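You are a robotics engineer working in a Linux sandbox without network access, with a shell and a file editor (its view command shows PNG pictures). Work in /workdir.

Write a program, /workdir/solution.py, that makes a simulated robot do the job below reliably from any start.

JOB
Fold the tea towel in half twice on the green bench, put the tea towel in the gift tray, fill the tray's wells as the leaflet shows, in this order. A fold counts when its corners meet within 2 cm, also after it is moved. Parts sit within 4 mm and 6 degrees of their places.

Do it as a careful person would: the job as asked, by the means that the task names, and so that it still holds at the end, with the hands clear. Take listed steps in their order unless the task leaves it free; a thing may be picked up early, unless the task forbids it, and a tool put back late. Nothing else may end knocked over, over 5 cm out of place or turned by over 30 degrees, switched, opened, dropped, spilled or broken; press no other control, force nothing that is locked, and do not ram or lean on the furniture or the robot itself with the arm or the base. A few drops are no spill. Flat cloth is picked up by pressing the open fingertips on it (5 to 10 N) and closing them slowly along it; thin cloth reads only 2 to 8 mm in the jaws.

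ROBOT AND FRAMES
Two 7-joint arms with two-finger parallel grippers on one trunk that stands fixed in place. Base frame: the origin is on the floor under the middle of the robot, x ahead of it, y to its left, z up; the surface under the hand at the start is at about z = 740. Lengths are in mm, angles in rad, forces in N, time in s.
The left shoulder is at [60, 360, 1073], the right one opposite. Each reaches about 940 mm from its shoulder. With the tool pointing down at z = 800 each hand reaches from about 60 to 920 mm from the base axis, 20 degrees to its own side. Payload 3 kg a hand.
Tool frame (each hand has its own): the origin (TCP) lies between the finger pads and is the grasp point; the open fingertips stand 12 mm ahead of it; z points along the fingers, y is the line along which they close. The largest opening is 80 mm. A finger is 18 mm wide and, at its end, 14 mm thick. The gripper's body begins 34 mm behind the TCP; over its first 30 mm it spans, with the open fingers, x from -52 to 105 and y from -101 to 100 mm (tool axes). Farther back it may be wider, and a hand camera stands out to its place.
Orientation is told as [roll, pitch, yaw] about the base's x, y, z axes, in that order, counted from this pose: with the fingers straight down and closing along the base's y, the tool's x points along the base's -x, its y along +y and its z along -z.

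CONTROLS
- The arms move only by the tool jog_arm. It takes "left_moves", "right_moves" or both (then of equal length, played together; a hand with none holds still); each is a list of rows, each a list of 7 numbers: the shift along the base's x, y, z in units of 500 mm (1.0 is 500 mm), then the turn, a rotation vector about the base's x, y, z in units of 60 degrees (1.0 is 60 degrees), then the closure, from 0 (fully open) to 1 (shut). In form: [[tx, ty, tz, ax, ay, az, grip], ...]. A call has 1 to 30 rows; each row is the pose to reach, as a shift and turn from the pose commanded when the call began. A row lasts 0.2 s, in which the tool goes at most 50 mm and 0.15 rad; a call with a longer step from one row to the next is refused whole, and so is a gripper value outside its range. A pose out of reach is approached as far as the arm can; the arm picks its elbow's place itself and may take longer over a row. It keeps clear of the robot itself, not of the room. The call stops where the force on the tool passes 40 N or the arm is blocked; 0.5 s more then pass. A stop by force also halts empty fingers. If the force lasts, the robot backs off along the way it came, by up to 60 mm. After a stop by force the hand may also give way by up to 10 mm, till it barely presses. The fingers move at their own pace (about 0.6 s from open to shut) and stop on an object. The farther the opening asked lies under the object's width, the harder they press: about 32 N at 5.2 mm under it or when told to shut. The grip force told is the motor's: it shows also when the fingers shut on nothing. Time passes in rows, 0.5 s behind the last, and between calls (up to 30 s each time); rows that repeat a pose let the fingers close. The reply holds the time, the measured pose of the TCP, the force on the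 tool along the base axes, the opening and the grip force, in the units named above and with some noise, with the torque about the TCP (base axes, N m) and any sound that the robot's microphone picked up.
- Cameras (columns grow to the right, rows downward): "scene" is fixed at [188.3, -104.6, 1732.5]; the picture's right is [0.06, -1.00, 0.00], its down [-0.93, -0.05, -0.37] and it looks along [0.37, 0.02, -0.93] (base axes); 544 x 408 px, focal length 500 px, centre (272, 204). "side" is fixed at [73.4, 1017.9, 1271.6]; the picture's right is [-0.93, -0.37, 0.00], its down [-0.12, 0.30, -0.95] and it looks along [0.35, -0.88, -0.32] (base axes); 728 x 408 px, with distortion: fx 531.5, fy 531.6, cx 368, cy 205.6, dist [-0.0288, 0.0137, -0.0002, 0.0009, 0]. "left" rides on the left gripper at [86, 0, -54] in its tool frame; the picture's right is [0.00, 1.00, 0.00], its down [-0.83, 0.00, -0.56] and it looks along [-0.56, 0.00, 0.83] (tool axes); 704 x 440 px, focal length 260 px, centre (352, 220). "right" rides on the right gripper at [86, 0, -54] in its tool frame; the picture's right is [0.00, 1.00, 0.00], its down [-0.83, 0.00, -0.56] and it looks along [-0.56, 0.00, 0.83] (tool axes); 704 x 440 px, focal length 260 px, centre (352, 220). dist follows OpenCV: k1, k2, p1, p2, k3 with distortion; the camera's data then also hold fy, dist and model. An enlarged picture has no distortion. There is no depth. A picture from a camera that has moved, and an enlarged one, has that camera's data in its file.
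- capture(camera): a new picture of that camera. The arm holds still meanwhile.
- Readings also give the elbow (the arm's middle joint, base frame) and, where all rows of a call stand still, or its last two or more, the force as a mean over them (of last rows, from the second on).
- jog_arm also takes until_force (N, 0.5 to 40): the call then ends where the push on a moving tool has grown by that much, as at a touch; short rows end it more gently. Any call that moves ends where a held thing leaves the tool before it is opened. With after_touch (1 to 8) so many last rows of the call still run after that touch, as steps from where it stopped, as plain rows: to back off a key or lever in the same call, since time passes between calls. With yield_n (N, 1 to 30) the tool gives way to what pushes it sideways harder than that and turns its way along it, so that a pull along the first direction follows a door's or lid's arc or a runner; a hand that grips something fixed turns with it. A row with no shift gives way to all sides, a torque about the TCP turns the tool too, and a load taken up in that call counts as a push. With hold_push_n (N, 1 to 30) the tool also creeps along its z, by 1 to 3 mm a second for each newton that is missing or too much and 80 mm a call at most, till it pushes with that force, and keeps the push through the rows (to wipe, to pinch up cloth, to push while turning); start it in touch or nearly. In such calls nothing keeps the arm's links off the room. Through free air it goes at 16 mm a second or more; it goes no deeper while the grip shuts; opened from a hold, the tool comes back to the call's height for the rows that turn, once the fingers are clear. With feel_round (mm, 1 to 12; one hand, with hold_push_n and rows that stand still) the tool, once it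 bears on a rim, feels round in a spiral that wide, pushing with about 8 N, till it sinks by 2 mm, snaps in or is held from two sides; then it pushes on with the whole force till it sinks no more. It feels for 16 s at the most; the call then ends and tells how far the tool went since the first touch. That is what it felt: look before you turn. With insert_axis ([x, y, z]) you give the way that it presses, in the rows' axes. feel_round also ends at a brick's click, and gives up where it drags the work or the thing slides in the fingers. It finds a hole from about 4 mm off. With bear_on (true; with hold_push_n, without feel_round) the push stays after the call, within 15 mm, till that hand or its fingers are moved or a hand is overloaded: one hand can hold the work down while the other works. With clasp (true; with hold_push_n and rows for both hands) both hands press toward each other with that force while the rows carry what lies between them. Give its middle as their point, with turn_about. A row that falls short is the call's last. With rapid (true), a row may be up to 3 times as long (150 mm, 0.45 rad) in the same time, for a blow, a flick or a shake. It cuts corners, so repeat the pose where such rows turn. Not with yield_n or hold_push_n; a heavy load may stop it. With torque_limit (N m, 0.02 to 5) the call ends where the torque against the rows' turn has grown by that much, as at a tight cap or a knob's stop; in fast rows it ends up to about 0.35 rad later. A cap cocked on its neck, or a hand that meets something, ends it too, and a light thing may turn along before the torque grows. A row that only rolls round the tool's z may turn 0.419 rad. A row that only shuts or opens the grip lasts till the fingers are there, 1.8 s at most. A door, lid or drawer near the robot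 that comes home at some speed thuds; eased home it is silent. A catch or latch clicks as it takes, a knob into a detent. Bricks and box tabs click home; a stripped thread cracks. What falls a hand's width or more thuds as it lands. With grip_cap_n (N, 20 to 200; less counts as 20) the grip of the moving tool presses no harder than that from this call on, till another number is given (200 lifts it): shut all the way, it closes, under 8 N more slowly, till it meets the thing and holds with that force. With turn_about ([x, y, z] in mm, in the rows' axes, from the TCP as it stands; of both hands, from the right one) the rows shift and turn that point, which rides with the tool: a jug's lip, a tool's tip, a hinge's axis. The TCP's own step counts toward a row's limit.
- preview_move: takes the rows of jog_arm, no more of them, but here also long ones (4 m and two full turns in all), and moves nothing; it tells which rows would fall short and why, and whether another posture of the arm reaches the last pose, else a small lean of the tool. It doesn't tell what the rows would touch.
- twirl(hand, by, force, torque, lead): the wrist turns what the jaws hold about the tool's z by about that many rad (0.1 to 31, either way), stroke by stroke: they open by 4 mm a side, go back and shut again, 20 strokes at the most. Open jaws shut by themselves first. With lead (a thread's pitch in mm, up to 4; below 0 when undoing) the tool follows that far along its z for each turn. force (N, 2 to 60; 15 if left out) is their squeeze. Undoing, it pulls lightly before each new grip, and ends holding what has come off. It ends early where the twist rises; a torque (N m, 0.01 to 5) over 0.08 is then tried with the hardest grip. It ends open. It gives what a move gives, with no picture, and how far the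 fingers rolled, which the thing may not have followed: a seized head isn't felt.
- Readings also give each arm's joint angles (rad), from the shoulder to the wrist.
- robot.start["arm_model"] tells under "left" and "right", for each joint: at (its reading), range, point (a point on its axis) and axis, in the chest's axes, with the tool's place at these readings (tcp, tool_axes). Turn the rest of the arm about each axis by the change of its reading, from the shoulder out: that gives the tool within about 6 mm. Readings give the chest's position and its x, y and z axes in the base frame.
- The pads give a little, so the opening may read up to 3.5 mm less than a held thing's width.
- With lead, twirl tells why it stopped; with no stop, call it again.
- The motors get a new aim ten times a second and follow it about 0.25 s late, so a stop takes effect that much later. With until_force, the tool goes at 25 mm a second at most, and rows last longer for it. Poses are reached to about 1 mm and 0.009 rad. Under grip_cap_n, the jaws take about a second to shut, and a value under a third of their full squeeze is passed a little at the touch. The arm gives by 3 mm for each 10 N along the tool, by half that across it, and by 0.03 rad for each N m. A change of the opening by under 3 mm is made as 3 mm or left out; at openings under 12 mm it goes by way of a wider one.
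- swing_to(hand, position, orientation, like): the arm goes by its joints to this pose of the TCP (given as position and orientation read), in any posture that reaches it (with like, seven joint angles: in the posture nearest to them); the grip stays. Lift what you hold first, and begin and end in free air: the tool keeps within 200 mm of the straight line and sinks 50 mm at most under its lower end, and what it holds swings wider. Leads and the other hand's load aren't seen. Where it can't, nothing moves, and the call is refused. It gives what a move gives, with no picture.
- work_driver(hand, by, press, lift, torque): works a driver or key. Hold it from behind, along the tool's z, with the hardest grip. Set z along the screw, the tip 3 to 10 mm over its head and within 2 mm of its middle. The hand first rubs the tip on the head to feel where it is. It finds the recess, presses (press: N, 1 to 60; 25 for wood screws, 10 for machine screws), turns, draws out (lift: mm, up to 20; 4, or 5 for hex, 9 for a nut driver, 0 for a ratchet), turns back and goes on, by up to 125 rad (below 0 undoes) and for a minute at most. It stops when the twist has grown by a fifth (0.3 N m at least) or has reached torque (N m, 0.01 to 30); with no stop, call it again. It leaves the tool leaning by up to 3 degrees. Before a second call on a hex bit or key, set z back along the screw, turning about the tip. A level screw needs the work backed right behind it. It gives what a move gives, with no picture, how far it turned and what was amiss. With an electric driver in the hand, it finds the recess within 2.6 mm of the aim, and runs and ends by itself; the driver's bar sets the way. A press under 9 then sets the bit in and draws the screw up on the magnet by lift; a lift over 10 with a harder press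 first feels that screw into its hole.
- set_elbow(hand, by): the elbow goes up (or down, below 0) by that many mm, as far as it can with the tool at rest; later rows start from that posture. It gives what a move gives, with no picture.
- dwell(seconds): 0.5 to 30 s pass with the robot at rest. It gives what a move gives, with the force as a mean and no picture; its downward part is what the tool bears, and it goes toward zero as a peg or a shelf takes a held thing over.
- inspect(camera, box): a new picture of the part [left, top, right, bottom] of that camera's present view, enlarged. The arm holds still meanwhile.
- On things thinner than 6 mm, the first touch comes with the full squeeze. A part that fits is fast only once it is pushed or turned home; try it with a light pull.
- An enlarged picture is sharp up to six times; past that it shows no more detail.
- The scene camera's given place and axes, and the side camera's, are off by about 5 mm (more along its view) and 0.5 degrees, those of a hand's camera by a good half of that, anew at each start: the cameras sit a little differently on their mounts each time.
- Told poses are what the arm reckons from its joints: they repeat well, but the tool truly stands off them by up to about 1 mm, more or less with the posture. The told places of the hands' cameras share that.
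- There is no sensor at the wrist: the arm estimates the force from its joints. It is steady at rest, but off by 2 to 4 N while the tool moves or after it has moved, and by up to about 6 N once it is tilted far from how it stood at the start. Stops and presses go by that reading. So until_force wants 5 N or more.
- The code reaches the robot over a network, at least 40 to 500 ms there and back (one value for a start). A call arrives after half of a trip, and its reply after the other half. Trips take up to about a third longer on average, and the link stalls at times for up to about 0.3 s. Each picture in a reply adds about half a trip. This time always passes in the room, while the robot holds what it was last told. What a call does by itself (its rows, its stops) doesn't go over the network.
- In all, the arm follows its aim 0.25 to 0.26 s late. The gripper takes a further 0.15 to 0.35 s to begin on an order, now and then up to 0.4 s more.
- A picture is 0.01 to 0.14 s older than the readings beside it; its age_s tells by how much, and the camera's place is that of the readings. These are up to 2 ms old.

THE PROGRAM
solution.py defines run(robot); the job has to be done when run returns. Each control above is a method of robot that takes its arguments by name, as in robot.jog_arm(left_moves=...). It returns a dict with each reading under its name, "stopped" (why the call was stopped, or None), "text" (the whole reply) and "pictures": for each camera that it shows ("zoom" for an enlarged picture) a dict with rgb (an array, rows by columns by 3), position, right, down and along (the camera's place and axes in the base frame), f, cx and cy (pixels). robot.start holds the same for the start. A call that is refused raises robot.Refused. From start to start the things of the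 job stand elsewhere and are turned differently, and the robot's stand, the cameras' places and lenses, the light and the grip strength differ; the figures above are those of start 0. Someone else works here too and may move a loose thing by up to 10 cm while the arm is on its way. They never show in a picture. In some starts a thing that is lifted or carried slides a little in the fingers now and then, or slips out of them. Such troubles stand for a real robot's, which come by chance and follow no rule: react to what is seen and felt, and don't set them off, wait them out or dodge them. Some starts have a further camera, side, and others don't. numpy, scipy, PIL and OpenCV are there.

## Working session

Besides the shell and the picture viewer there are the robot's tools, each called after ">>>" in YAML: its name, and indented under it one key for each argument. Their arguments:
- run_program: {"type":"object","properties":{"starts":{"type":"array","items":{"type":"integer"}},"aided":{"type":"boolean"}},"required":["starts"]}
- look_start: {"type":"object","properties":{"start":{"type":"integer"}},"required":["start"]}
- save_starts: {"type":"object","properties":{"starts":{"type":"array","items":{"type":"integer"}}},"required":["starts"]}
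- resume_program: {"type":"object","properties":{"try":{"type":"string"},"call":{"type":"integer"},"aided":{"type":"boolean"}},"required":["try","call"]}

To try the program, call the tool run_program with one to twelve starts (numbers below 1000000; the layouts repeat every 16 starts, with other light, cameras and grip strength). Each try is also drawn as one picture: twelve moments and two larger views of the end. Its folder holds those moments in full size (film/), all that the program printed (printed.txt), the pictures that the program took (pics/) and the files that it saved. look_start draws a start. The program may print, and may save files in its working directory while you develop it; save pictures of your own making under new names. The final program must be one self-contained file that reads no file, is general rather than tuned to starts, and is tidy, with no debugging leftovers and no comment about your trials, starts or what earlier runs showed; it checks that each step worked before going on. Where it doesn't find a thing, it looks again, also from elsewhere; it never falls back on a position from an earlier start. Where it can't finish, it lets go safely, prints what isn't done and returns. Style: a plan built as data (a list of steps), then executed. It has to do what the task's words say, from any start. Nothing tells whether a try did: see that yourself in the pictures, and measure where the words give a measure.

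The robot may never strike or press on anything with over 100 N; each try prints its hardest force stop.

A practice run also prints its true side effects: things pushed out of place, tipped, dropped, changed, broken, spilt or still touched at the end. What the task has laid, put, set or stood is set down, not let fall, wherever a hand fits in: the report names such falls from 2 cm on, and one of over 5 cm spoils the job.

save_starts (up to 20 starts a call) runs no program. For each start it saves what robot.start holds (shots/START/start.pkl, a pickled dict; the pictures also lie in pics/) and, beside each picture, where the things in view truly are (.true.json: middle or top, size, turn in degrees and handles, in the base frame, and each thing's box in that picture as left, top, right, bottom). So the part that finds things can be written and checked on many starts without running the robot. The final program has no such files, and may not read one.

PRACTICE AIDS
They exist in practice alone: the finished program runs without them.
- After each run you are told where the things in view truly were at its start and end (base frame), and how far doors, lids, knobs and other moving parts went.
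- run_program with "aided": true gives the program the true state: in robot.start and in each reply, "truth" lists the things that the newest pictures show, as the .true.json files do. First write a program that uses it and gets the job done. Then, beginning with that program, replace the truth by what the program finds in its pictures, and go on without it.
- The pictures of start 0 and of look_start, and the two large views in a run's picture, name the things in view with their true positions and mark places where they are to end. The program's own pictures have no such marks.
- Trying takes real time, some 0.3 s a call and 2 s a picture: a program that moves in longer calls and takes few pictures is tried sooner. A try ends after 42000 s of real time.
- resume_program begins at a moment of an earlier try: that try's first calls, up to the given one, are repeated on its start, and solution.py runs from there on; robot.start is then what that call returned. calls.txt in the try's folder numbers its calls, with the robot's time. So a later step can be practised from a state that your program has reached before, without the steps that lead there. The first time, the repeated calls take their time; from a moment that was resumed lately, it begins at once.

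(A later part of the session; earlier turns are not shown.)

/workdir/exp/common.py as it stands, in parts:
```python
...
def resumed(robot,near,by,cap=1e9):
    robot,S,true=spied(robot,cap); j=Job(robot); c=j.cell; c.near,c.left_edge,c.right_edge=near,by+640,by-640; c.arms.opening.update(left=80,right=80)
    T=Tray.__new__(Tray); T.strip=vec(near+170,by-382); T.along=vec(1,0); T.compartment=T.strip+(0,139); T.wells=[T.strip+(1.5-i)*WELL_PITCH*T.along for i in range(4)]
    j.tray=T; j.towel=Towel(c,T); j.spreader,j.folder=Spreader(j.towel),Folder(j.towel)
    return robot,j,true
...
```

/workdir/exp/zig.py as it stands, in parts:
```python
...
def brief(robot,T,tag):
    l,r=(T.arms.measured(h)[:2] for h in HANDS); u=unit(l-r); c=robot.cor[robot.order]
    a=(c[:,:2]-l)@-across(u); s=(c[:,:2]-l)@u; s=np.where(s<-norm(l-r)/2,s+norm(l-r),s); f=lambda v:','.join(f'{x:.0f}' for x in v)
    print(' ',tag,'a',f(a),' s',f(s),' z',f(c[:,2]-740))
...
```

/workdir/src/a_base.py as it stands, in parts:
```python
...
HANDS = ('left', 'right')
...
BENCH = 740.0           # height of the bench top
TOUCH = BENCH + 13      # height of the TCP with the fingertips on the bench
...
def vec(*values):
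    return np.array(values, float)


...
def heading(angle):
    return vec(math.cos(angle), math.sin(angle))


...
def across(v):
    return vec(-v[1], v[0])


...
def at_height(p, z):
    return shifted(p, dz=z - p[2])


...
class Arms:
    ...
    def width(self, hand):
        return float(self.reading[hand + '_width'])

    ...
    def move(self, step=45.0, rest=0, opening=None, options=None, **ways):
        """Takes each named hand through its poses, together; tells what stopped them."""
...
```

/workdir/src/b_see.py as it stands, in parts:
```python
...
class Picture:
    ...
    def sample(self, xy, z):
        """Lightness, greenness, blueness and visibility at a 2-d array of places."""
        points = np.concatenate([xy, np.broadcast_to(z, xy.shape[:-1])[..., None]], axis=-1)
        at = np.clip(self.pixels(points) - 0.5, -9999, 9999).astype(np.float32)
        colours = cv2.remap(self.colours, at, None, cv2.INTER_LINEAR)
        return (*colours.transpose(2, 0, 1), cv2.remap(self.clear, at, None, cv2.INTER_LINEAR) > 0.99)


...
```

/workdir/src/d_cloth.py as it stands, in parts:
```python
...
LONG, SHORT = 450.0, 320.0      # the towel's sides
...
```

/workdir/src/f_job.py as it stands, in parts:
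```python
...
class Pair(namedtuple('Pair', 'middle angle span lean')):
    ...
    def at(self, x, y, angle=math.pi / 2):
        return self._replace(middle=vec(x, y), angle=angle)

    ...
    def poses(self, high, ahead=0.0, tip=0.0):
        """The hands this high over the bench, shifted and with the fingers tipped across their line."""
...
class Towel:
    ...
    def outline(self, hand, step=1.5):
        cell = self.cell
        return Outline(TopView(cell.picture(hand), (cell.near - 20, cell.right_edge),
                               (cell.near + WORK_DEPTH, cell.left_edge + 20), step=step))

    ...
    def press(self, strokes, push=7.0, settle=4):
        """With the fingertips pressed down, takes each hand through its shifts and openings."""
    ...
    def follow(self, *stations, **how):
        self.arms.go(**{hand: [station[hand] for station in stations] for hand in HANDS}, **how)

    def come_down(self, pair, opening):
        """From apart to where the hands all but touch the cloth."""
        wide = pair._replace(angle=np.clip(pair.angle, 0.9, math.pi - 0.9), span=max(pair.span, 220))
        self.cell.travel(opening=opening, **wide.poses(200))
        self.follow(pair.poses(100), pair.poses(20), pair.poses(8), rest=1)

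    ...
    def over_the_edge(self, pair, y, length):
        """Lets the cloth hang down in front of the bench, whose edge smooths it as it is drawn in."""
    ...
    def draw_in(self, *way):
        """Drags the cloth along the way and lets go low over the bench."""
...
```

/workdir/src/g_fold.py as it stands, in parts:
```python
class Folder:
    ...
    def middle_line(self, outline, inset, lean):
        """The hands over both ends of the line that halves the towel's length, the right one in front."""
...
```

```bash
cd /workdir && cat src/c_parts.py src/h_pack.py src/i_plan.py
```

```text
# ---------------------------------------------------------------- the parts and the tray

# A part is known by its round top: that circle's radius, its height and its colour.
Kind = namedtuple('Kind', 'name radius height girth colour')
Part = namedtuple('Part', 'kind xy foot')

FLASK = Kind('pocket flask', 16.4, 159.0, 24.5,
             lambda v: (np.abs(v.green - 0.02) < 0.09) & (np.abs(v.blue) < 0.15) & (v.light > -0.3))
TIN = Kind('tea tin', 21.4, 68.7, 21.5, lambda v: (v.blue < -0.7) & (v.green > 0.17))
CUP = Kind('copper cup', 24.6, 61.0, 25.5, lambda v: (v.green < 0.13) & (v.blue < 0.15))

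# The leaflet: with the wells on the right they hold, from the far end, these parts.
LEAFLET = (FLASK, TIN, CUP, CUP)
WELL_RADII = (24.7, 21.1, 22.0, 22.0)
WELL_PITCH = 68.0
TRAY_FLOOR, WELL_RIM, TRAY_RIM = BENCH + 4, BENCH + 25, BENCH + 35


def find_circle(picture, near, z, radius, colour=None, within=12.0):
    """The middle of a level circle that lies close to a place, or None."""
    view = TopView(picture, near - radius - within - 8, near + radius + within + 8, z, 0.7)
    score = view.circles(radius) * (np.linalg.norm(view.xy - near, axis=-1) < within)
    peak = np.maximum(score - 0.8 * score.max(), 0)
    if score.max() < 0.42:
        return None
    middle = view.low + view.step * vec(*ndimage.center_of_mass(peak))
    if colour and colour(view)[np.linalg.norm(view.xy - middle, axis=-1) < radius - 4].mean() < 0.6:
        return None
    return middle


def find_parts(pictures, low, high, tray):
    """The upright parts whose tops show at the same place in two pictures."""
    parts = []
    for kind in dict.fromkeys(LEAFLET):
        views = [TopView(picture, low, high, BENCH + 2 + kind.height) for picture in pictures]
        scores = [v.circles(kind.radius) * v.share(v.seen & kind.colour(v), kind.radius - 4) for v in views]
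        agreed = np.sort([ndimage.maximum_filter(score, 3) for score in scores], axis=0)[-2]
        total = np.sum(scores, axis=0)
        for _ in range(LEAFLET.count(kind)):
            if agreed.max() > 0.36:
                best = np.unravel_index(np.argmax(total * (agreed > 0.9 * agreed.max())), total.shape)
                xy = views[0].xy[best]
                parts.append(Part(kind, xy, TRAY_FLOOR if tray.covers(xy) else BENCH))
                agreed[np.linalg.norm(views[0].xy - xy, axis=-1) < 45] = 0
    return parts


class Tray:
    """The gift tray, found by its teal strip of wells."""

    def __init__(self, pictures, low, high):
        views = [TopView(picture, low, high, WELL_RIM) for picture in pictures]
        view = views[0]
        teal = sum(v.seen & (np.abs(v.blue - 0.35) < 0.15) & (np.abs(v.green - 0.17) < 0.08) for v in views)
        patches, count = ndimage.label(view.grow(teal >= 2, 6))
        strip = (teal >= 2) & (patches == 1 + np.argmax(np.bincount(patches.ravel(), minlength=2)[1:]))
        if not count or strip.sum() < 500:
            raise Trouble('the gift tray is not in view')
        middle, sides, degrees = cv2.minAreaRect(view.xy[strip].astype(np.float32))
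        if not (255 < max(sides) < 290 and 55 < min(sides) < 95):
            raise Trouble('the gift tray is not wholly in view')
        self.strip = vec(*middle)
        self.along = heading(math.radians(degrees) + (0 if sides[0] > sides[1] else math.pi / 2))
        green = np.any([v.bench() for v in views], axis=0)
        beside = self.strip + np.linspace(-90, 90, 10)[:, None] * self.along
        if view.at(green, beside + 110 * across(self.along)).sum() > view.at(green, beside - 110 * across(self.along)).sum():
            self.along = -self.along
        self.wells = [self.strip + (1.5 - i) * WELL_PITCH * self.along for i in range(len(LEAFLET))]
        self.compartment = self.strip + 139 * across(self.along)

    def covers(self, xy, margin=0.0):
        offsets = xy - self.strip
        return ((np.abs(offsets @ self.along) < 140 + margin)
                & (np.abs(offsets @ across(self.along) - 102) < 143 + margin))

    def corners(self):
        return np.array([self.strip + a * self.along + b * across(self.along) for a in (-140, 140) for b in (-41, 245)])

    def holds(self, part, well, within=12.0):
        return part.kind is LEAFLET[well] and norm(part.xy - self.wells[well]) < within


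class Relief:
    """How high the things on the bench stand, for keeping the hand off them."""

    def __init__(self, pictures, low, high, tray, parts):
        views = [TopView(picture, low, high, BENCH, 4.0) for picture in pictures]
        self.view = view = views[0]
        self.tray, self.parts = tray, parts
        known = tray.covers(view.xy, 12) | np.any([v.bench() for v in views], axis=0)
        for part in parts:
            known |= np.linalg.norm(view.xy - part.xy, axis=-1) < 60
        towel = view.grow(np.any([v.towel() for v in views], axis=0), 8) & ~known
        other = view.grow(view.grow(view.grow(~known & ~towel, -8), 40), -32)
        sloping = np.minimum(260, 10 + 2.2 * view.step * ndimage.distance_transform_edt(other))
        self.fixed = BENCH + np.maximum(other * sloping, 60 * towel)
        self.fixed[tray.covers(view.xy, 3)] = TRAY_RIM

    def is_filled(self, well):
        return any(self.tray.holds(part, well) for part in self.parts)

    def loose_parts(self):
        return [part for part in self.parts if not any(self.tray.holds(part, well) for well in range(len(LEAFLET)))]

    def without(self, taken, slope=8):
        """The heights with one part taken away; they fall off steeply beside each thing."""
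        heights = self.fixed
        for part in self.parts:
            if part is not taken:
                gap = np.linalg.norm(self.view.xy - part.xy, axis=-1) - part.kind.girth - 3
                heights = np.maximum(heights, part.foot + part.kind.height - slope * np.maximum(gap, 0))
        return heights


def grid(xs, ys, zs):
    return np.array(np.meshgrid(xs, ys, zs)).reshape(3, -1).T


class Errand(namedtuple('Errand', 'part pick way place')):
    """A part with the poses for taking, carrying and setting it down."""

    def is_low(self):
        """Whether the part, should it slip, meets the bench before it leaves the fingers."""
        return self.way[:, 2].max() < self.pick[2] + 18


class Packer:
    """Moves the parts with the right hand, low over the bench and clear of their neighbours."""

    HAND = 'right'
    BITE = 10.0         # how far under a part's top the TCP holds it
    PLAY = 22.0         # how much wider than the top the jaws come down
    # Points on the gripper's body, its plug, its camera and the wrist, in tool axes.
    BODY = np.vstack([grid([-19, 19], np.linspace(-101, 101, 13), [-34, -70, -105]),
                      grid([-35, -53], [-17, 17], [-45, -82]), grid([55, 75, 95, 110], [-15, 15], [-48, -80]),
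                      [[*55 * heading(angle), -108] for angle in np.arange(12) * math.pi / 6]])

    def __init__(self, cell):
        self.cell, self.arms = cell, cell.arms
        self.errand = None

    # -- looking

    def survey(self):
        """Looks down from one place after another until the tray and all parts are found."""
        cell = self.cell
        low, high = vec(cell.near + 4, cell.right_edge + 8), vec(cell.near + 700, cell.left_edge - 8)
        self.arms.opening[self.HAND] = 80.0
        cell.travel(left=cell.rest_pose('left'))
        pictures, relief = [], None
        for ahead, aside in [(130, 170), (130, 390), (340, 610), (340, 390), (340, 170), (130, 610),
                             (130, 800), (300, 800), (240, 500), (240, 280), (240, 60), (420, 280)]:
            xy = vec(cell.near + ahead, cell.right_edge + aside)
            view = airborne(self.HAND, xy, 1100, min(math.pi, easy_yaw(self.HAND, xy) + 2.35))
            view[4] = max(view[4], 0.4)
            if within_reach(self.HAND, view):
                cell.travel(right=view)
                pictures.append(cell.picture(self.HAND))
            if len(pictures) >= 5:
                tray = Tray(pictures, low, high)
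                relief = Relief(pictures, low, high, tray, find_parts(pictures, low, high, tray))
                if len(relief.parts) == len(LEAFLET):
                    break
        return relief

    def calibrate(self, tray):
        """Looks at the wells from four sides to learn how the camera sits on its mount."""
        cell = self.cell
        sightings = [[] for _ in tray.wells]
        for turn, height in (2.2, 380), (0.9, 260), (-0.9, 380), (-2.2, 260):
            yaw = easy_yaw(self.HAND, tray.strip) + turn
            cell.travel(right=cell.viewpoint(self.HAND, tray.strip, height, yaw, 0.4))
            picture = cell.picture(self.HAND)
            for mark, well, radius in zip(sightings, tray.wells, WELL_RADII):
                seen = find_circle(picture, well, WELL_RIM, radius, within=15)
                if seen is not None:
                    mark.append((picture, picture.pixels([*seen, WELL_RIM])))
        if sum(map(len, sightings)) < 11:
            raise Trouble('the wells do not show from all sides')
        cell.mount[self.HAND] = find_mount([mark for mark in sightings if mark], WELL_RIM)

    def pinpoint(self, near, z, radius, yaw, floor, colour=None):
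        """The middle of a circle, seen from close above it."""
        self.cell.travel(right=airborne(self.HAND, near, max(z + 90, floor), yaw))
        middle = find_circle(self.cell.picture(self.HAND), near, z, radius, colour)
        if middle is None:
            raise Trouble('something is no longer where it was seen')
        return middle

    # -- room for the hand

    def holding(self, kind, xy, foot, yaw, tilt):
        """The pose that holds a part standing on this level; it leans about the jaws' own line."""
        return pose(xy, foot + kind.height - self.BITE, yaw, tilt * heading(yaw))

    def lowest(self, relief, heights, kind, xy, yaw, tilt, play):
        """How low the TCP can go, at these places and yaws, before the hand meets something."""
        inner = kind.radius + play / 2
        fingers = np.vstack([grid([-9, 9], [inner, inner + 14], [12]), grid([-9, 9], [inner + 26], [-20])])
        points = np.vstack([self.BODY, fingers, fingers * [1, -1, 1]]) @ tool_axes(pose((0, 0), 0, 0, (tilt, 0))).T
        turned = np.exp(1j * yaw)[..., None] * (points[:, 0] + 1j * points[:, 1])
        below = relief.view.at(heights, xy[..., None, :] + np.stack([turned.real, turned.imag], axis=-1))
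        return (below - points[:, 2]).max(axis=-1)

    def best_hold(self, relief, heights, kind, xy, foot, tilt, wish):
        """The pose with the most room around it, turned as little as may be from a wished yaw."""
        options, yaws = [], easy_yaw(self.HAND, xy) + np.linspace(-2.4, 2.4, 49)
        for yaw, lowest in zip(yaws, self.lowest(relief, heights, kind, xy, yaws, tilt, self.PLAY)):
            p = self.holding(kind, xy, foot, yaw, tilt)
            if within_reach(self.HAND, p) and within_reach(self.HAND, shifted(p, dz=50)):
                options.append((min(p[2] - lowest, 16) - 0.6 * abs(yaw - wish), p))
        return max(options, key=lambda option: option[0], default=(-math.inf, None))

    def plan(self, relief, part, xy, foot):
        """The errand that brings a part to a place on this level, or None where there is no room."""
        heights, options = relief.without(part), []
        for tilt in 0, 0.2, -0.2, 0.3, 0.4, -0.4, 0.5, 0.6, -0.6, -0.75:
            room, place = self.best_hold(relief, heights, part.kind, xy, foot, tilt, 0.0)
            if place is not None:
                room_there, pick = self.best_hold(relief, heights, part.kind, part.xy, part.foot, tilt, place[3])
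                options.append((min(room, room_there), min(room, room_there) - 3 * abs(tilt), pick, place))
        room, _, pick, place = max(options, key=lambda option: option[1], default=(0, 0, None, None))
        return Errand(part, pick, self.low_way(relief, part, pick, place), place) if room > 3 else None

    def plan_aside(self, relief, part):
        """An errand to the free strip to the right of the tray, a low one if there is any."""
        cell, errands = self.cell, []
        room = ndimage.distance_transform_edt(relief.without(part) < BENCH + 5) * relief.view.step
        spots = grid(cell.near + np.arange(60, 480, 30), cell.right_edge + vec(75, 150), [0])[:, :2]
        spots = [xy for xy in spots if 330 < norm(xy - SHOULDER[self.HAND]) < 750 and relief.view.at(room, xy) > 50]
        for xy in spots[:5]:
            errands += filter(None, [self.plan(relief, part, xy, BENCH)])
            if errands and errands[-1].is_low():
                break
        return min(errands, key=lambda errand: errand.way[:, 2].max(), default=None)

    def low_way(self, relief, part, pick, place):
        """From above one pose to above the other: round things where there is room, else just over them."""
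        view, heights, kind, tilt = relief.view, relief.without(part), part.kind, pick[4:] @ heading(pick[3])
        ground = view.highest(relief.without(part, 200), kind.girth + 8)

        def yaw_and_foot(xy):
            gone, left = (np.linalg.norm(xy - p[:2], axis=-1) for p in (pick, place))
            yaw = np.interp(gone / (gone + left + 0.01), [0.15, 0.6], [pick[3], place[3]])
            return yaw, np.maximum(np.maximum(view.at(ground, xy) + 13 * (view.at(ground, xy) > BENCH), BENCH + 7),
                                   self.lowest(relief, heights, kind, xy, yaw, tilt, 0) + 6 + self.BITE - kind.height)

        lifts = cv2.resize(yaw_and_foot(view.xy[::2, ::2])[1], heights.shape[::-1]) - BENCH
        out = np.linalg.norm(view.xy - SHOULDER[self.HAND] - 170 * pick[4:], axis=-1)
        barred = np.pad(((out < 280) | (out > REACH + 25))[10:-10, 10:-10], 10, constant_values=True)
        track = view.easiest_track(view.highest(lifts, 6) + 0.1 * view.highest(lifts, 18) - 5 + 150 * barred,
                                   pick[:2], place[:2])
        way = np.array([self.holding(kind, xy, foot, yaw, tilt) for xy, yaw, foot in zip(track, *yaw_and_foot(track))])
        way[:, 2] = ndimage.maximum_filter1d(way[:, 2], 3)
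        rises = np.diff(way[:, 2], prepend=pick[2], append=place[2])
        kept = (np.arange(len(way)) % 5 == 0) | (np.abs(rises[:-1]) > 3) | (np.abs(rises[1:]) > 3)
        return np.repeat(way, kept * (1 + (rises[:-1] > 15)), axis=0)

    # -- the hand on the parts

    def check_hold(self, kind):
        if abs(self.arms.width(self.HAND) - 2 * kind.radius) > 6:
            raise Trouble(f'the {kind.name} is not between the fingers')

    def bring(self, relief, errand):
        """Takes a part and brings it to just above its place."""
        arms, kind, (part, pick, _, place) = self.arms, errand.part.kind, errand
        floor = max(p.foot + p.kind.height for p in relief.parts if norm(p.xy - part.xy) < 170) + 25
        arms.opening[self.HAND] = 2 * kind.radius + self.PLAY
        pick[:2] = self.pinpoint(part.xy, part.foot + kind.height, kind.radius, pick[3], floor, kind.colour)
        self.errand = errand._replace(way=self.low_way(relief, part, pick, place))
        arms.go(right=[at_height(pick, arms.aim[self.HAND][2]), shifted(pick, dz=self.BITE + 22)])
        if arms.move(step=5, options={'until_force': 10}, right=pick):
            raise Trouble(f'the hand met something at the {kind.name}')
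        arms.set_jaws(0, self.HAND)
        self.check_hold(kind)
        arms.go(right=self.errand.way, rest=1)
        self.check_hold(kind)

    def lower(self, place):
        """Goes down until the part bears on something; tells how far above its place that is."""
        for force in 6, 10:
            self.arms.move(step=4, options={'until_force': force}, right=shifted(place, dz=-5))
            short = self.arms.measured(self.HAND)[2] - place[2]
            if short < 3:
                break
        return short

    def release(self):
        arms = self.arms
        arms.set_jaws(2 * self.errand.part.kind.radius + self.PLAY, self.HAND)
        arms.move(step=30, right=shifted(arms.aim[self.HAND], dz=70))
        self.errand = None

    def put_back(self):
        """Stands a part that is still in the hand where it was taken, and lets go."""
        arms = self.arms
        if self.errand:
            part, pick, way, _ = self.errand
            if arms.holds(self.HAND) and arms.width(self.HAND) > 2 * part.kind.radius - 6:
                here = arms.aim[self.HAND]
                back = way[int(np.argmin([norm(p[:2] - here[:2]) for p in way]))::-1] + vec(0, 0, 12, 0, 0, 0)
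                arms.move(right=[at_height(here, max(here[2], back[0][2])), *back])
                self.lower(pick)
            self.release()

    def set_aside(self, relief, parts, urgent):
        """Stands one of these parts aside: one with a low way, and of such an urgent one."""
        errands = []
        for part in sorted(parts, key=lambda part: (not urgent(part), part.xy[1])):
            errands += filter(None, [self.plan_aside(relief, part)])
            if errands and errands[-1].is_low():
                break
        if not errands:
            raise Trouble('the hand has no room to stand a part aside')
        errand = errands[-1] if errands[-1].is_low() else errands[0]
        self.bring(relief, errand)
        self.lower(errand.place)
        self.release()

    def seat(self, relief, errand, well):
        """Brings a part to its well and feels it in."""
        arms, place = self.arms, errand.place
        place[:2] = self.pinpoint(relief.tray.wells[well], WELL_RIM, WELL_RADII[well], place[3], 940)
        self.bring(relief, errand)
        if self.lower(place) > 3:
            arms.jog({self.HAND: [(arms.aim[self.HAND], 0)] * 3}, hold_push_n=12, feel_round=4, insert_axis=[0, 0, -1])
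        if arms.measured(self.HAND)[2] > place[2] + 14:
            raise Trouble(f'the {errand.part.kind.name} does not go into its well')
        self.release()


class Job:
    """The steps of the plan; each one looks before it acts and checks what it has done."""

    def __init__(self, robot):
        self.cell = Cell(robot)
        self.packer = Packer(self.cell)
        self.towel = self.spreader = self.folder = self.outline = self.relief = None
        self.insets = itertools.cycle((20, 28, 14))

    def look_round(self):
        self.cell.survey()
        self.packer.calibrate(self.take_stock().tray)

    def take_stock(self):
        self.relief = self.packer.survey()
        return self.relief

    def is_in_the_way(self, part):
        depth, y = part.xy[0] - self.cell.near, part.xy[1]
        return (y > self.towel.right_y - 150 or y > self.towel.tray_side - 60 and depth < 440
                or part.kind is FLASK and depth < 400 and y > self.relief.tray.compartment[1] - 200
                or part.kind is TIN and not self.is_aside(part))

    def is_aside(self, part):
        return part.xy[1] < self.relief.tray.corners()[:, 1].min() - 70

    def clear_bench(self):
        for _ in range(2 * len(LEAFLET)):
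            relief = self.take_stock()
            self.towel = Towel(self.cell, relief.tray)
            if not any(map(self.is_in_the_way, relief.parts)):
                break
            self.packer.set_aside(relief, itertools.filterfalse(self.is_aside, relief.parts), self.is_in_the_way)
        self.spreader, self.folder = Spreader(self.towel), Folder(self.towel)

    def spread(self):
        self.outline = self.spreader.spread()

    def fold_lengthwise(self):
        self.folder.fold_lengthwise(self.outline, next(self.insets))
        self.outline = self.towel.overview(self.folder.first_fold + vec(80, 0))
        self.check_size('the first fold', LONG, SHORT / 2)

    def fold_across(self):
        self.folder.fold_across(self.outline)
        self.outline = self.towel.overview(self.folder.second_fold + vec(110, 0))
        self.check_size('the second fold', LONG / 2, SHORT / 2)

    def check_size(self, fold, length, width):
        seen = self.outline.box()[2:]
        if not (-10 < seen[0] - length < 35 and -10 < seen[1] - width < 25):
            raise Trouble(f'after {fold} the towel measures {seen[0]:.0f} by {seen[1]:.0f} mm')

    def put_in_tray(self):
        self.folder.put_in_tray(self.towel.overview(self.outline.middle), self.relief.tray)
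        self.relief = None

    def fill_well(self, well):
        relief, kind = self.relief or self.take_stock(), LEAFLET[well]
        for _ in range(3):
            if relief.is_filled(well):
                return
            parts = [part for part in relief.loose_parts() if part.kind is kind]
            if not parts:
                raise Trouble(f'no {kind.name} stands on the bench')
            errands = [self.packer.plan(relief, part, relief.tray.wells[well], TRAY_FLOOR) for part in parts]
            if any(errands):
                self.packer.seat(relief, min(filter(None, errands), key=lambda errand: sum(errand.way[:, 2] - errand.pick[2])), well)
            else:
                crowd = [part for part in relief.loose_parts() if norm(part.xy - parts[0].xy) < 160]
                self.packer.set_aside(relief, crowd, lambda part: part.kind is not kind)
            relief = self.take_stock()
        if not relief.is_filled(well):
            raise Trouble(f'the {kind.name} does not stand in its well')

    def let_go(self):
        """Puts down whatever is held and takes the hands clear."""
        self.relief = None
        self.packer.put_back()
        if self.towel:
            self.towel.put_down()
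        self.cell.rest(*HANDS)


# What a step is for, what it does, how many steps to go back where it fails, and how often.
Step = namedtuple('Step', 'goal action back tries')

PLAN = [
    Step('find the bench and the tray', Job.look_round, 0, 3),
    Step('stand the parts clear of the folding place', Job.clear_bench, 0, 6),
    Step('spread the towel', Job.spread, 0, 2),
    Step('fold the towel lengthwise', Job.fold_lengthwise, 1, 12),
    Step('fold the towel across', Job.fold_across, 2, 8),
    Step('find the tray again', Job.take_stock, 0, 3),
    Step('put the towel in the tray', Job.put_in_tray, 4, 5),
    *(Step(f'stand the {kind.name} in well {well + 1}', functools.partial(Job.fill_well, well=well), 0, 6)
      for well, kind in enumerate(LEAFLET)),
    Step('take the hands clear', Job.let_go, 0, 1),
]


def run(robot):
    job, failures, at = Job(robot), Counter(), 0
    while at < len(PLAN):
        step = PLAN[at]
        try:
            step.action(job)
            at += 1
        except (Trouble, robot.Refused) as trouble:
            print(f'Could not {step.goal}: {trouble}.')
            job.let_go()
            failures[at] += 1
            if failures[at] == step.tries:
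                print('Not done:', '; '.join(step.goal for step in PLAN[at:]))
                return
            at -= step.back
    print('The job is done.')
```

```bash
cd /workdir && cat exp/dbg.py exp/common.py exp/zig.py exp/y4.py exp/y6.py exp/w1.py; cat mk.sh pv.sh lg.sh
```

```text
import traceback
class Spy:
    """development only: logs every call"""
    def __init__(s,robot):
        s.r=robot; s.Refused=robot.Refused; s.t=0; s.start=robot.start; s.n=0; s.log=open('log.txt','w'); s.cor=None; s.T={}; s.note(robot.start,'start')
    def note(s,l,name):
        f=lambda v:'['+' '.join(f'{x:.0f}' for x in v)+']'
        st=[x.name for x in traceback.extract_stack()[4:-2] if x.name not in('jog','move','go','call','run','picture','<lambda>','g','real_run')]
        t=f"{s.n} {name} {'>'.join(st[-3:])}"
        s.t=l.get('time',s.t)
        if 'time' in l: t+=f" t={l['time']:.0f} {l['stopped'] or ''}"+''.join(f" | {h[0]} {f(l[h+'_position'])} F{f(l[h+'_ft_force'])} w{l[h+'_width']} J{','.join(f'{x:.1f}' for x in np.array(l[h+'_joint angles'])[[0,1,2,4,6]])}" for h in ('left','right'))
        if 'out of reach' in l.get('text',''): t+=' REACH '+' '.join(x for x in l['text'].split('\n') if 'out of reach' in x)[:200]
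        tt={}
        for th in l.get('truth',[]) or []:
            tt.setdefault(th['name'],[]).append(th)
            if th['name']=='tea towel':
                c=np.array(th['own_corners'])
                if s.cor is None or np.abs(c-s.cor).max()>1: t+='\n      '+' '.join(f(x) for x in c)+f" open {th['lies_open']} top {th['top_z']}"
                s.cor=c; s.open=th['lies_open']
        s.T.update(tt)
        s.log.write(t+'\n'); s.log.flush()
    def __getattr__(s,name):
        def call(**k):
            s.n+=1; l=getattr(s.r,name)(**k); s.note(l,name); return l
        return call
    def say(s,tag):
        c=s.cor
        t=f"#{s.n} {tag} open {s.open} z{c[:,2].astype(int)-740} sides {[round(norm(c[i]-c[(i+1)%4])) for i in range(4)]} diag {round(norm(c[0]-c[2]))} {round(norm(c[1]-c[3]))}"
        print(t); s.log.write(t+'\n'); s.log.flush()
def spy_views(robot,t):
    views=[]; pic=t.cell.picture; last={}
    def picture(h): last['p']=pic(h); return last['p']
    t.cell.picture=picture
    def keep(o,tag):
        p=last['p']; m=o.box()[0]; v=TopView(p,m-(200,265),m+(200,265),step=2.0)
        at=(p.pixels(np.dstack([v.xy,np.full(v.xy.shape[:2],742)]))-0.5).clip(-9999,9999).astype(np.float32)
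        im=np.clip(cv2.remap(np.ascontiguousarray(p.rgb),at,None,cv2.INTER_LINEAR)*1.2,0,255).astype(np.uint8)[:200,:265].copy()
        if robot.cor is not None:
            for c in robot.cor: i=(c[:2]-v.low)/2; cv2.circle(im,(int(i[1]),int(i[0])),3,(255,0,0),-1)
        im=np.ascontiguousarray(im[::-1,::-1]); cv2.putText(im,f'#{robot.n} {tag}',(3,12),0,0.42,(255,255,0)); views.append(im)
        cv2.imwrite('views.png',np.hstack(views)[...,::-1])
    return keep
class Enough(BaseException): pass
def flat(robot):
    c=robot.cor; i=np.argsort(c[:,0]); n=c[i[:2]][np.argsort(c[i[:2],1])]; f=c[i[2:]][np.argsort(c[i[2:],1])]; d=lambda a,b:norm((a-b)[:2])
    return f"N{450-d(*n):.0f} F{450-d(*f):.0f} R{320-d(n[0],f[0]):.0f} L{320-d(n[1],f[1]):.0f} z{(np.r_[n[:,2],f[:,2]]-741).astype(int).tolist()}".replace(', ',',')
def gap(robot):
    c=robot.cor; d=np.sort(np.linalg.norm(c[:,None]-c[None],axis=-1)[np.triu_indices(4,1)])
    if d[-1]>200: o=c[np.argsort(c[:,1])]; return f"GAPS {d[0]:.0f} {d[1]:.0f} "+' '.join(str((q[np.argmax(q[:,2])]-q[np.argmin(q[:,2])]).round().astype(int).tolist()) for q in (o[:2],o[2:])).replace(', ',',')
    o=c[np.argsort(c[:,2])]; return f"GAP {d[-1]:.0f} "+str((o-vec(*c.mean(0)[:2],740)).round().astype(int).tolist()).replace(', ',',')
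def hook(obj,name,before=None,after=None):
    f=getattr(obj,name)
    def g(*a,**k):
        if before: before(*a,**k)
        r=f(*a,**k)
        if after: after(r,*a,**k)
        return r
    setattr(obj,name,g)
def spied(robot,cap=1e9):
    """development only: logs the steps against the truth"""
    robot=Spy(robot); global print
    print=lambda *a:(robot.log.write(f'## #{robot.n} {robot.t:.0f}s '+' '.join(str(x) for x in a).replace('\n','').replace('array','')+'\n'),robot.log.flush())
    np.set_printoptions(precision=1,suppress=True); S={'last':'start'}
    def keep(t,o,tag):
        S['keep'](o,tag)
    def init(r,t,*a): S['keep']=spy_views(robot,t)
    hook(Towel,'__init__',after=init)
    true=lambda f:f(robot) if robot.cor is not None else ''
    def found(o,t):
        _,_,L,W=o.box(); print(f"{S['last']} {L:.0f}x{W:.0f} a{o.area/1440:.0f} k{max(o.fill(c,30) for c in o.corners()):.1f}".replace(', ',','),true(flat),'FLAT'*bool(o.lies_flat())); keep(t,o,S['last'])
        if robot.t>cap: raise Enough
    hook(Towel,'find',after=found)
    for n in 'open_out','turn_over','lay_afresh','fetch','smooth','open_dog_ears': hook(Spreader,n,before=lambda *a,n=n:S.update(last=n))
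    hook(Spreader,'draw_diagonal',after=lambda r,*a:print(f' diag {r:.0f}'))
    def sized(j,fold,*a):
        S['last']=fold[4:]; print(fold[4:],np.round(j.outline.box()[2:]),true(gap),true(lambda r:r.T["tea towel"][0]["top_z"]-740)); keep(j.towel,j.outline,fold[4:])
    hook(Job,'check_size',before=sized)
    hook(Towel,'over_the_edge',before=lambda t,*a:print(' pleats',[t.arms.width(h) for h in HANDS]))
    hook(Towel,'stretch_and_lay',before=lambda t,*a:print(' pleats',[t.arms.width(h) for h in HANDS]))
    hook(Towel,'take_hold',after=lambda r,t,h,*a,**k:print(' gath',[round(t.gathered[x]) for x in h]))
    hook(Packer,'lower',after=lambda r,k,*a:print(f' lower {k.errand.part.kind.name} {r:.1f} up{k.errand.way[:,2].max()-k.errand.pick[2]:.0f}'))
    hook(Packer,'survey',after=lambda r,k:len(r.parts)==4 or print('survey only',[p.kind.name for p in r.parts]))
    return robot,S,true
def resumed(robot,near,by,cap=1e9):
    robot,S,true=spied(robot,cap); j=Job(robot); c=j.cell; c.near,c.left_edge,c.right_edge=near,by+640,by-640; c.arms.opening.update(left=80,right=80)
    T=Tray.__new__(Tray); T.strip=vec(near+170,by-382); T.along=vec(1,0); T.compartment=T.strip+(0,139); T.wells=[T.strip+(1.5-i)*WELL_PITCH*T.along for i in range(4)]
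    j.tray=T; j.towel=Towel(c,T); j.spreader,j.folder=Spreader(j.towel),Folder(j.towel)
    return robot,j,true
SIDE56=None
def side(robot,xyz,half,cam=None):
    d=cam or SIDE56; v=np.asarray(xyz,float)-d['position']; z=v@d['along']; u=d['cx']+d['f']*(v@d['right'])/z; w=d['cy']+d['f']*(v@d['down'])/z; h=d['f']*half/z
    try: robot.inspect(camera='side',box=[max(0,int(u-h*1.4)),max(0,int(w-h)),min(727,int(u+h*1.4)),min(407,int(w+h))])
    except robot.Refused as e: print('side',e)
def rel(robot,T,tag):
    """corners in the frame of the hands: ahead of their line, and outwards of the nearer / left hand"""
    l,r=(T.arms.measured(h)[:2] for h in HANDS); u=unit(l-r); c=robot.cor; wide=norm(l-r)>250
    out=[[(q[:2]-l)@-across(u),max((q[:2]-l)@u,(r-q[:2])@u) if wide else (q[:2]-l)@u,q[2]-740] for q in c]
    print(' ',tag,str(np.round(out).astype(int).tolist()).replace(', ',','),'top',int(robot.T['tea towel'][0]['top_z']-740))
def watch(robot):
    hook(Towel,'land',before=lambda t,*a:rel(robot,t,'pleated'),after=lambda r,t,*a:rel(robot,t,'landed'))
    hook(Towel,'check_hold',before=lambda t,*a:rel(robot,t,'held'))
SIDE56={'position': [194.1, 699.7, 1229.0], 'right': [-0.8881, -0.4597, 0.0], 'down': [-0.1921, 0.3712, -0.9085], 'along': [0.4176, -0.8068, -0.4179], 'f': 484.0, 'cx': 368.0, 'cy': 205.6}
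def take_edge(T, outline, out, flap, inset, opening, lean=0.0, sink=7):
    middle, axis, length, width = outline.box()
    along, size = (axis, length) if abs(axis @ out) < 0.7 else (across(axis), width)
    along = along * math.copysign(1, across(along) @ out)
    spots = []
    for s in -along, along:
        on_line = outline.edges(middle + s * (size / 2 - 50), across(along))[1] - flap * across(along)
        spots.append(outline.edges(on_line, s)[1] - inset * s)
    pair = Pair.through(*spots, lean); pair = pair._replace(angle=nearest_turn(pair.angle, math.pi/2))
    wide = pair._replace(angle=np.clip(pair.angle, 0.9, math.pi-0.9), span=max(pair.span, 220))
    T.cell.travel(opening=opening, **wide.poses(200))
    T.follow(pair.poses(100), pair.poses(20), pair.poses(8), rest=1)
    rel(T.arms.robot,T,'before')
    T.take_hold(HANDS, sink); print(' pleats',[T.arms.width(h) for h in HANDS]); rel(T.arms.robot,T,'pleated')
    return pair
def zoom(T,box=(172,130,532,390)):
    for h in HANDS: T.arms.robot.inspect(camera=h,box=list(box))
def zigzag(T, pair, base, length, flap, opening):
    robot=T.arms.robot; near=flap+opening/2; H=length-near+12
    c=robot.cor; free=(c[:,:2]-pair.middle)@pair.ahead>100
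    T.follow(pair.poses(H*0.6, H*0.3), base.poses(H+30,-25), step=35, rest=5, within=25); T.check_hold(*HANDS); rel(robot,T,'hanging'); zoom(T,(232,60,472,240))
    T.follow(base.poses(H+12,-20), base.poses(H-28,80), base.poses(H-110,160)); rel(robot,T,'landed')
    T.follow(base.poses(H-length/2,length/2+15), base.poses(55,near+52), step=30); rel(robot,T,'back'); zoom(T,(0,0,704,440))
    c=robot.cor[:,:2]; f=c[free]; u=heading(base.angle); h=c[~free]; now=base.middle+(near+52)*base.ahead
    if norm(f[0]-f[1])>100:
        f=f[np.argsort(f@u)]; t=Pair.through(*f,pair.lean); t=t._replace(span=pair.span,angle=nearest_turn(t.angle,base.angle))
    else: t=base._replace(middle=f.mean(0)-u*((h.mean(0)-now)@u))
    print(' target',t.middle-base.middle,round(t.angle-base.angle,3))
    T.follow(t.poses(26,near+18), t.poses(14,near+4), step=20); rel(robot,T,'down')
    T.unpleat({hand:-(opening/2+4)*t.ahead for hand in HANDS}); rel(robot,T,'done'); T.part(t)
def seen(robot,T,xy,tag,true):
    o=T.overview(xy); print(tag,np.round(o.box()[2:]),true(gap),robot.T['tea towel'][0]['top_z']-740); side(robot,[*o.middle,745],150); return o
def gather(T, tips, d=24, opening=66, lean=0.0, press=False, flipcam={}):
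    """tips: hand -> (xy, outwards); the camera is on the tip's side"""
    A=T.arms; st={}
    for h,(tip,out) in tips.items():
        yaw=nearest_turn(angle_of(out if h in flipcam else -out),easy_yaw(h,tip)); st[h]=pose(tip-d*out,TOUCH+5+7*lean,yaw,-out*lean); A.opening[h]=opening
    T.cell.travel(**st)
    if press: T.pleat(list(tips),4)
    else:
        A.move(step=2,rest=1,**{h:shifted(st[h],dz=-4) for h in tips}); print(' F',[A.force(h)[2] for h in tips]); A.set_jaws(0,*tips)
    print(' widths',[A.width(h) for h in tips])
def tiprel(robot,T,idx,tag):
    out=[]
    for h,i in idx.items():
        p=T.arms.measured(h); v=robot.cor[i]-p[:3]; out.append([round(v[:2]@-heading(p[3])),round(v[:2]@across(heading(p[3]))),round(robot.cor[i][2]-740)])
    print(' ',tag,out)
def closeups(robot,T,places,yaws=None):
    T.cell.travel(**{h:T.cell.viewpoint(h,xy,150,(yaws or {}).get(h,0),0.67) for h,xy in places.items()})
    for h in places: robot.inspect(camera=h,box=[212,120,492,320])
def brief(robot,T,tag):
    l,r=(T.arms.measured(h)[:2] for h in HANDS); u=unit(l-r); c=robot.cor[robot.order]
    a=(c[:,:2]-l)@-across(u); s=(c[:,:2]-l)@u; s=np.where(s<-norm(l-r)/2,s+norm(l-r),s); f=lambda v:','.join(f'{x:.0f}' for x in v)
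    print(' ',tag,'a',f(a),' s',f(s),' z',f(c[:,2]-740))
def true_pair(robot,T,o,fold,inset,lean,ahead=0.0):
    """hands on the middle line that runs along x, from the truth"""
    c=robot.cor; i=np.argsort(c[:,1]); R,L=i[:2],i[2:]
    if fold==1:
        R=R[np.argsort(c[R,0])]; L=L[np.argsort(c[L,0])]; n,f=((c[R]+c[L])/2)[:,:2]; robot.order=[L[0],R[0],L[1],R[1]]; robot.top=set(R)
    else:
        top=getattr(robot,'top',None) or {R[np.argmax(c[R,2])],L[np.argmax(c[L,2])]}
        f=c[:,:2].mean(0); u=unit(c[L,:2].mean(0)-c[R,:2].mean(0)); m=o.box()[0]; w=-across(u)
        mids=[np.mean(o.edges(m+k*70*w,u),axis=0) for k in(-1,1)]; e=o.edges(f,unit(mids[1]-mids[0])); n,f=(e[0],f) if norm(e[0]-f)>norm(e[1]-f) else (f,e[1])
        robot.order=sorted(L,key=lambda k:k not in top)+sorted(R,key=lambda k:k in top)
    d=unit(f-n); return Pair.through(n+inset[0]*d,f-inset[1]*d,lean,ahead)
LAYOUTS=[(230,50),(280,100),(280,0),(330,100),(330,-50),(380,100),(380,0),(430,50),(430,-50),(430,-100)]
def preview(robot,A,stations,show=False):
    import re
    m={h+'_moves':[[*map(float,(s[h][:3]-A.aim[h][:3])/500),*map(float,Rotation.from_matrix(tool_axes(s[h])@tool_axes(A.aim[h]).T).as_rotvec()/(math.pi/3)),1.0] for s in stations] for h in HANDS}
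    try: t=robot.preview_move(**m)['text']
    except robot.Refused as e: return 'REF '+str(e)[:150]
    if show: print(t[:700])
    if 'short' not in t: return 'ok'
    return ' '.join(x[:230] for x in t.split('\n') if 'short' in x)
def run(robot):
    robot,j,true=resumed(robot,380,0); T=j.towel; c=j.cell; A=c.arms; F=j.folder; robot.order=[0,1,2,3]
    hook(Towel,'over_the_edge',before=lambda t,*a:brief(robot,t,f'pleated {[A.width(h) for h in HANDS]}'))
    hook(Towel,'come_down',after=lambda r,t,*a:brief(robot,t,'before'))
    hook(Towel,'check_hold',before=lambda t,*a:brief(robot,t,f'held {[A.width(h) for h in HANDS]}'))
    def say(o,tag): print(tag,np.round(o.box()[2:]),o.box()[1],true(gap),robot.T['tea towel'][0]['top_z']-740); side(robot,[*o.middle,745],150); return o
    try:
        o=say(F.fold_again(T.outline('right')),'F2')
        F.put_in_tray(o,j.tray); T.overview(j.tray.compartment); print('TRAY',true(gap)); side(robot,[*j.tray.compartment,745],150); robot.inspect(camera='right',box=[212,130,492,330])
    except Exception: print('CRASH',traceback.format_exc()[-240:])
def hems(self, hand):
    here = self.arms.aim[hand]
    ahead, aside = np.arange(5.0, 40.0), np.arange(70.0, 185.0, 0.5)
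    picture, reaches = self.cell.picture(hand), []
    for side in across(heading(here[3])), -across(heading(here[3])):
        xy = here[:2] + ahead[:, None, None] * heading(here[3]) + aside[:, None] * side
        _, green, _, seen = picture.sample(xy, BENCH + 3)
        reaches.append(np.median(aside[np.argmax(seen & (green > 0.105), axis=1)]))
    return np.array(reaches)
def run(robot):
    robot,j,true=resumed(robot,380,0); T=j.towel; c=j.cell; A=c.arms; F=j.folder; robot.order=[1,2,3,0]
    try:
        p=F.middle_line(T.outline('right'),INSET,0.25); p=p._replace(middle=p.middle+OFF*p.ahead)
        T.come_down(p,TESTS[0]); C=robot.cor.copy()
        def dr(): d=(robot.cor-C)[robot.order]; return ','.join(f'{x:.0f}' for x in d[:,1]*(1,1,-1,-1))
        for k,o in enumerate(TESTS):
            A.move(step=4,opening=o,**{h:at_height(A.aim[h],TOUCH+3.5) for h in HANDS})
            T.press({h:[(vec(0,0),o*f) for f in np.linspace(1,0,6)[1:]] for h in HANDS},9)
            T.follow(p.poses(22),step=8,rest=2); b=dr(); w=[A.width(h) for h in HANDS]
            print(o,'small',b,w,hems(F,'right')[::-1],hems(F,'left')); robot.inspect(camera='right',box=[262,260,442,400])
            if k<len(TESTS)-1:
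                T.follow(p.poses(5),step=10)
                T.press({h:[(vec(0,0),o*f) for f in (.2,.4,.6,.8,1,1)] for h in HANDS},9); T.follow(p.poses(12)); print('  opened',dr())
        T.follow(p.poses(170),step=30,rest=2); brief(robot,T,'hang')
    except Exception: print('CRASH',traceback.format_exc()[-240:])
real_run=run
def run(robot):
    robot,S,true=spied(robot,1150)
    def shots(j,xy,tag):
        c=j.cell; c.travel(left=c.rest_pose('left'),right=c.viewpoint('right',xy,230,0,0.67)); c.picture('right'); robot.inspect(camera='right',box=[177,80,527,300]); print(tag,true(gap))
    hook(Folder,'put_in_tray',before=lambda f,o,t:shots(f,o.middle,'SHOT'),after=lambda r,f,o,t:shots(f,t.compartment,'TRAY'))
    try: real_run(robot)
    except Enough: print('enough')
    except Exception: print('CRASH',traceback.format_exc()[-600:])
#!/bin/bash
cd /workdir; cat src/[a-y]_*.py exp/dbg.py exp/common.py exp/zig.py exp/$1.py > solution.py; python -m pyflakes solution.py 2>/dev/null || python -m py_compile solution.py; date
#!/bin/bash
cd /workdir; ./mk.sh $1 >/dev/null; echo "$2" >> solution.py
#!/bin/bash
# lg.sh run [starts...]
cd /workdir; r=$1; shift; ds=$(ls -d runs/${r}_start*); [ $# -gt 0 ] && ds=$(for s in "$@"; do echo runs/${r}_start$s; done)
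for d in $ds; do echo "= ${d##*start}"; grep '^##' $d/log.txt | cut -c4-${W:-150} | sed -e 's/While spreading the towel: /! /; s/the towel //; s/lay_afresh/LAY/; s/turn_over/TURN/; s/open_out/OPEN/' | awk '/ diag /{d=d" d"$4;next} / pleats \[/{d=d" p"$4$5;next} / gath /{d=d" g"$4$5;next} {sub(/ [0-9]+s/,"");print $0 d; d=""}'; done
```

```bash
cd /workdir && cat > exp/y7.py <<'EOF'
def hems(self, hand):
    here = self.arms.aim[hand]
    ahead, aside = np.arange(5.0, 40.0), np.arange(70.0, 185.0, 0.5)
    picture, reaches = self.cell.picture(hand), []
    for side in across(heading(here[3])), -across(heading(here[3])):
        xy = here[:2] + ahead[:, None, None] * heading(here[3]) + aside[:, None] * side
        _, green, _, seen = picture.sample(xy, BENCH + 3)
        reaches.append(np.median(aside[np.argmax(seen & (green > 0.105), axis=1)]))
    return np.array(reaches)
def run(robot):
    Q=dict(near=380,by=0,order=[1,2,3,0],inset=24,off=0,lean=0.25,rows=5,push=9,first=0,op=80,mode='P',end=1); Q.update(PAR); globals().update({k.upper()+'_':v for k,v in Q.items()})
    robot,j,true=resumed(robot,NEAR_,BY_); T=j.towel; c=j.cell; A=c.arms; F=j.folder; robot.order=ORDER_; print(PAR)
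    try:
        p=F.middle_line(T.outline('right'),24,LEAN_); u=heading(p.angle)
        p=p._replace(middle=p.middle+OFF_*p.ahead+u*(INSET_-24)/2,span=p.span-(INSET_-24))
        T.come_down(p,OP_); C=robot.cor.copy()
        def dr(): d=(robot.cor-C)[robot.order]; return ','.join(f'{x:.0f}' for x in d[:,1]*(1,1,-1,-1))
        def close(hands,o=OP_):
            A.move(step=4,opening=o,**{h:at_height(A.aim[h],TOUCH+3.5) for h in hands})
            T.press({h:[(vec(0,0),o*f) for f in np.linspace(1,0,ROWS_+1)[1:]] for h in hands},PUSH_)
        if FIRST_:
            A.move(right=at_height(A.aim['right'],TOUCH+25))
            close(['left']); A.move(step=10,rest=2,left=at_height(A.aim['left'],TOUCH+FIRST_)); print(' first',dr()); robot.inspect(camera='right',box=[212,160,492,400])
            close(['right']); A.move(step=8,rest=2,right=p.poses(22)['right'])
        else:
            close(HANDS); T.follow(p.poses(22),step=8,rest=2)
        print(' small',dr(),[A.width(h) for h in HANDS],hems(F,'right')[::-1]); robot.inspect(camera='right',box=[262,260,442,400])
        T.follow(p.poses(170),step=30,rest=2); brief(robot,T,'hang')
        if END_:
            T.over_the_edge(p, F.place[1] + 230, SHORT / 2 - 30)
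            bend = ((110, 260), 1.5), ((180, 270), 1.1), ((218, 245), 0.6), ((220, 195), 0.15), ((195, 125), 0.0)
            T.draw_in(*(p.at(*F.place + shift, angle) for shift, angle in bend)); print(true(gap))
    except Exception: print('CRASH',traceback.format_exc()[-240:])
EOF
./pv.sh y7 "PAR=dict(first=60)"
```

```text
(no output)
```

>>> resume_program:
  try: "081_start56"
  call: 250
  aided: true

```text
start 56: the program ran to its end; ended at 651 s after 20 calls; force stops 0; side effects: none; picture: runs/095_start56/film.png
truly, at the start (base frame, mm): tea towel middle [589.0, 253.0, 759.0], its own corners [[551.0, 177.0, 741.0], [627.0, 156.0, 741.0], [574.0, 331.0, 741.0], [508.0, 360.0, 741.0]], 26% lying open; green bench top [745.0, 0.0, 740.0], turned 90.0 degrees; gift tray top [550.0, -243.0, 744.0], turned 90.0 degrees; copper cup middle [661.0, -60.0, 770.0], turned 137.0 degrees; copper cup middle [758.0, -225.0, 770.0], turned -139.0 degrees; tea tin middle [805.0, -10.0, 775.0], turned 116.0 degrees; pocket flask middle [778.0, -418.0, 820.0], turned 134.0 degrees; gift tray middle [550.0, -280.0, 757.0], turned -90.0 degrees; gift leaflet middle [988.0, -21.0, 873.0], turned -88.0 degrees
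truly, at the end (base frame, mm): tea towel middle [574.0, 36.0, 745.0], its own corners [[466.0, 117.0, 745.0], [467.0, 77.0, 741.0], [474.0, 128.0, 743.0], [466.0, 116.0, 741.0]], 26% lying open; green bench top [745.0, 0.0, 740.0], turned 90.0 degrees; gift tray top [550.0, -243.0, 744.0], turned 90.0 degrees; copper cup middle [560.0, -566.0, 770.0], turned 139.0 degrees; copper cup middle [758.0, -225.0, 770.0], turned -139.0 degrees; tea tin middle [650.0, -567.0, 775.0], turned 118.0 degrees; pocket flask middle [440.0, -567.0, 820.0], turned 133.0 degrees; gift tray middle [550.0, -280.0, 757.0], turned -90.0 degrees; gift leaflet middle [988.0, -21.0, 873.0], turned -88.0 degrees
```

```bash
cd /workdir && ./lg.sh 095; cat zm.py; python zm.py 'runs/095*' 2 500
```

```text
= 56
#0 {'first': 60}
#7  first 9,8,13,12
#12  small 39,37,36,35 [3.8, 12.5] [135.5 133.5]
#14   hang a 41,17,5,-13  s -8,-13,-15,-21  z 60,31,39,44
#20 GAP 52 [[-1,-32,1],[-2,6,1],[6,18,3],[-2,8,5]] p[3.8,12.5]
# zm.py rundir cols width [indices] : montage of the enlarged pictures of a try
import sys,glob,cv2,numpy as np
fs=sorted(glob.glob(f'runs/{sys.argv[1]}/pics/*zoom*.png')); cols,W=int(sys.argv[2]),int(sys.argv[3])
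if len(sys.argv)>4: fs=[fs[int(i)] for i in sys.argv[4].split(',')]
ims=[]
for f in fs:
    im=cv2.imread(f); im=cv2.resize(im,(W,int(W*im.shape[0]/im.shape[1])),interpolation=cv2.INTER_AREA); c=np.zeros((int(W*0.72),W,3),np.uint8); c[:len(im)]=im[:len(c)]; cv2.putText(c,f.split('/')[-1][:3],(3,12),0,0.45,(0,255,255)); ims.append(c)
ims+=[ims[0]*0]*(-len(ims)%cols); cv2.imwrite('v/a.png',np.vstack([np.hstack(ims[i:i+cols]) for i in range(0,len(ims),cols)])); print(len(fs))Traceback (most recent call last):
  File "/workdir/zm.py", line 8, in <module>
    ims+=[ims[0]*0]*(-len(ims)%cols); cv2.imwrite('v/a.png',np.vstack([np.hstack(ims[i:i+cols]) for i in range(0,len(ims),cols)])); print(len(fs))
          ~~~^^^
IndexError: list index out of range
```

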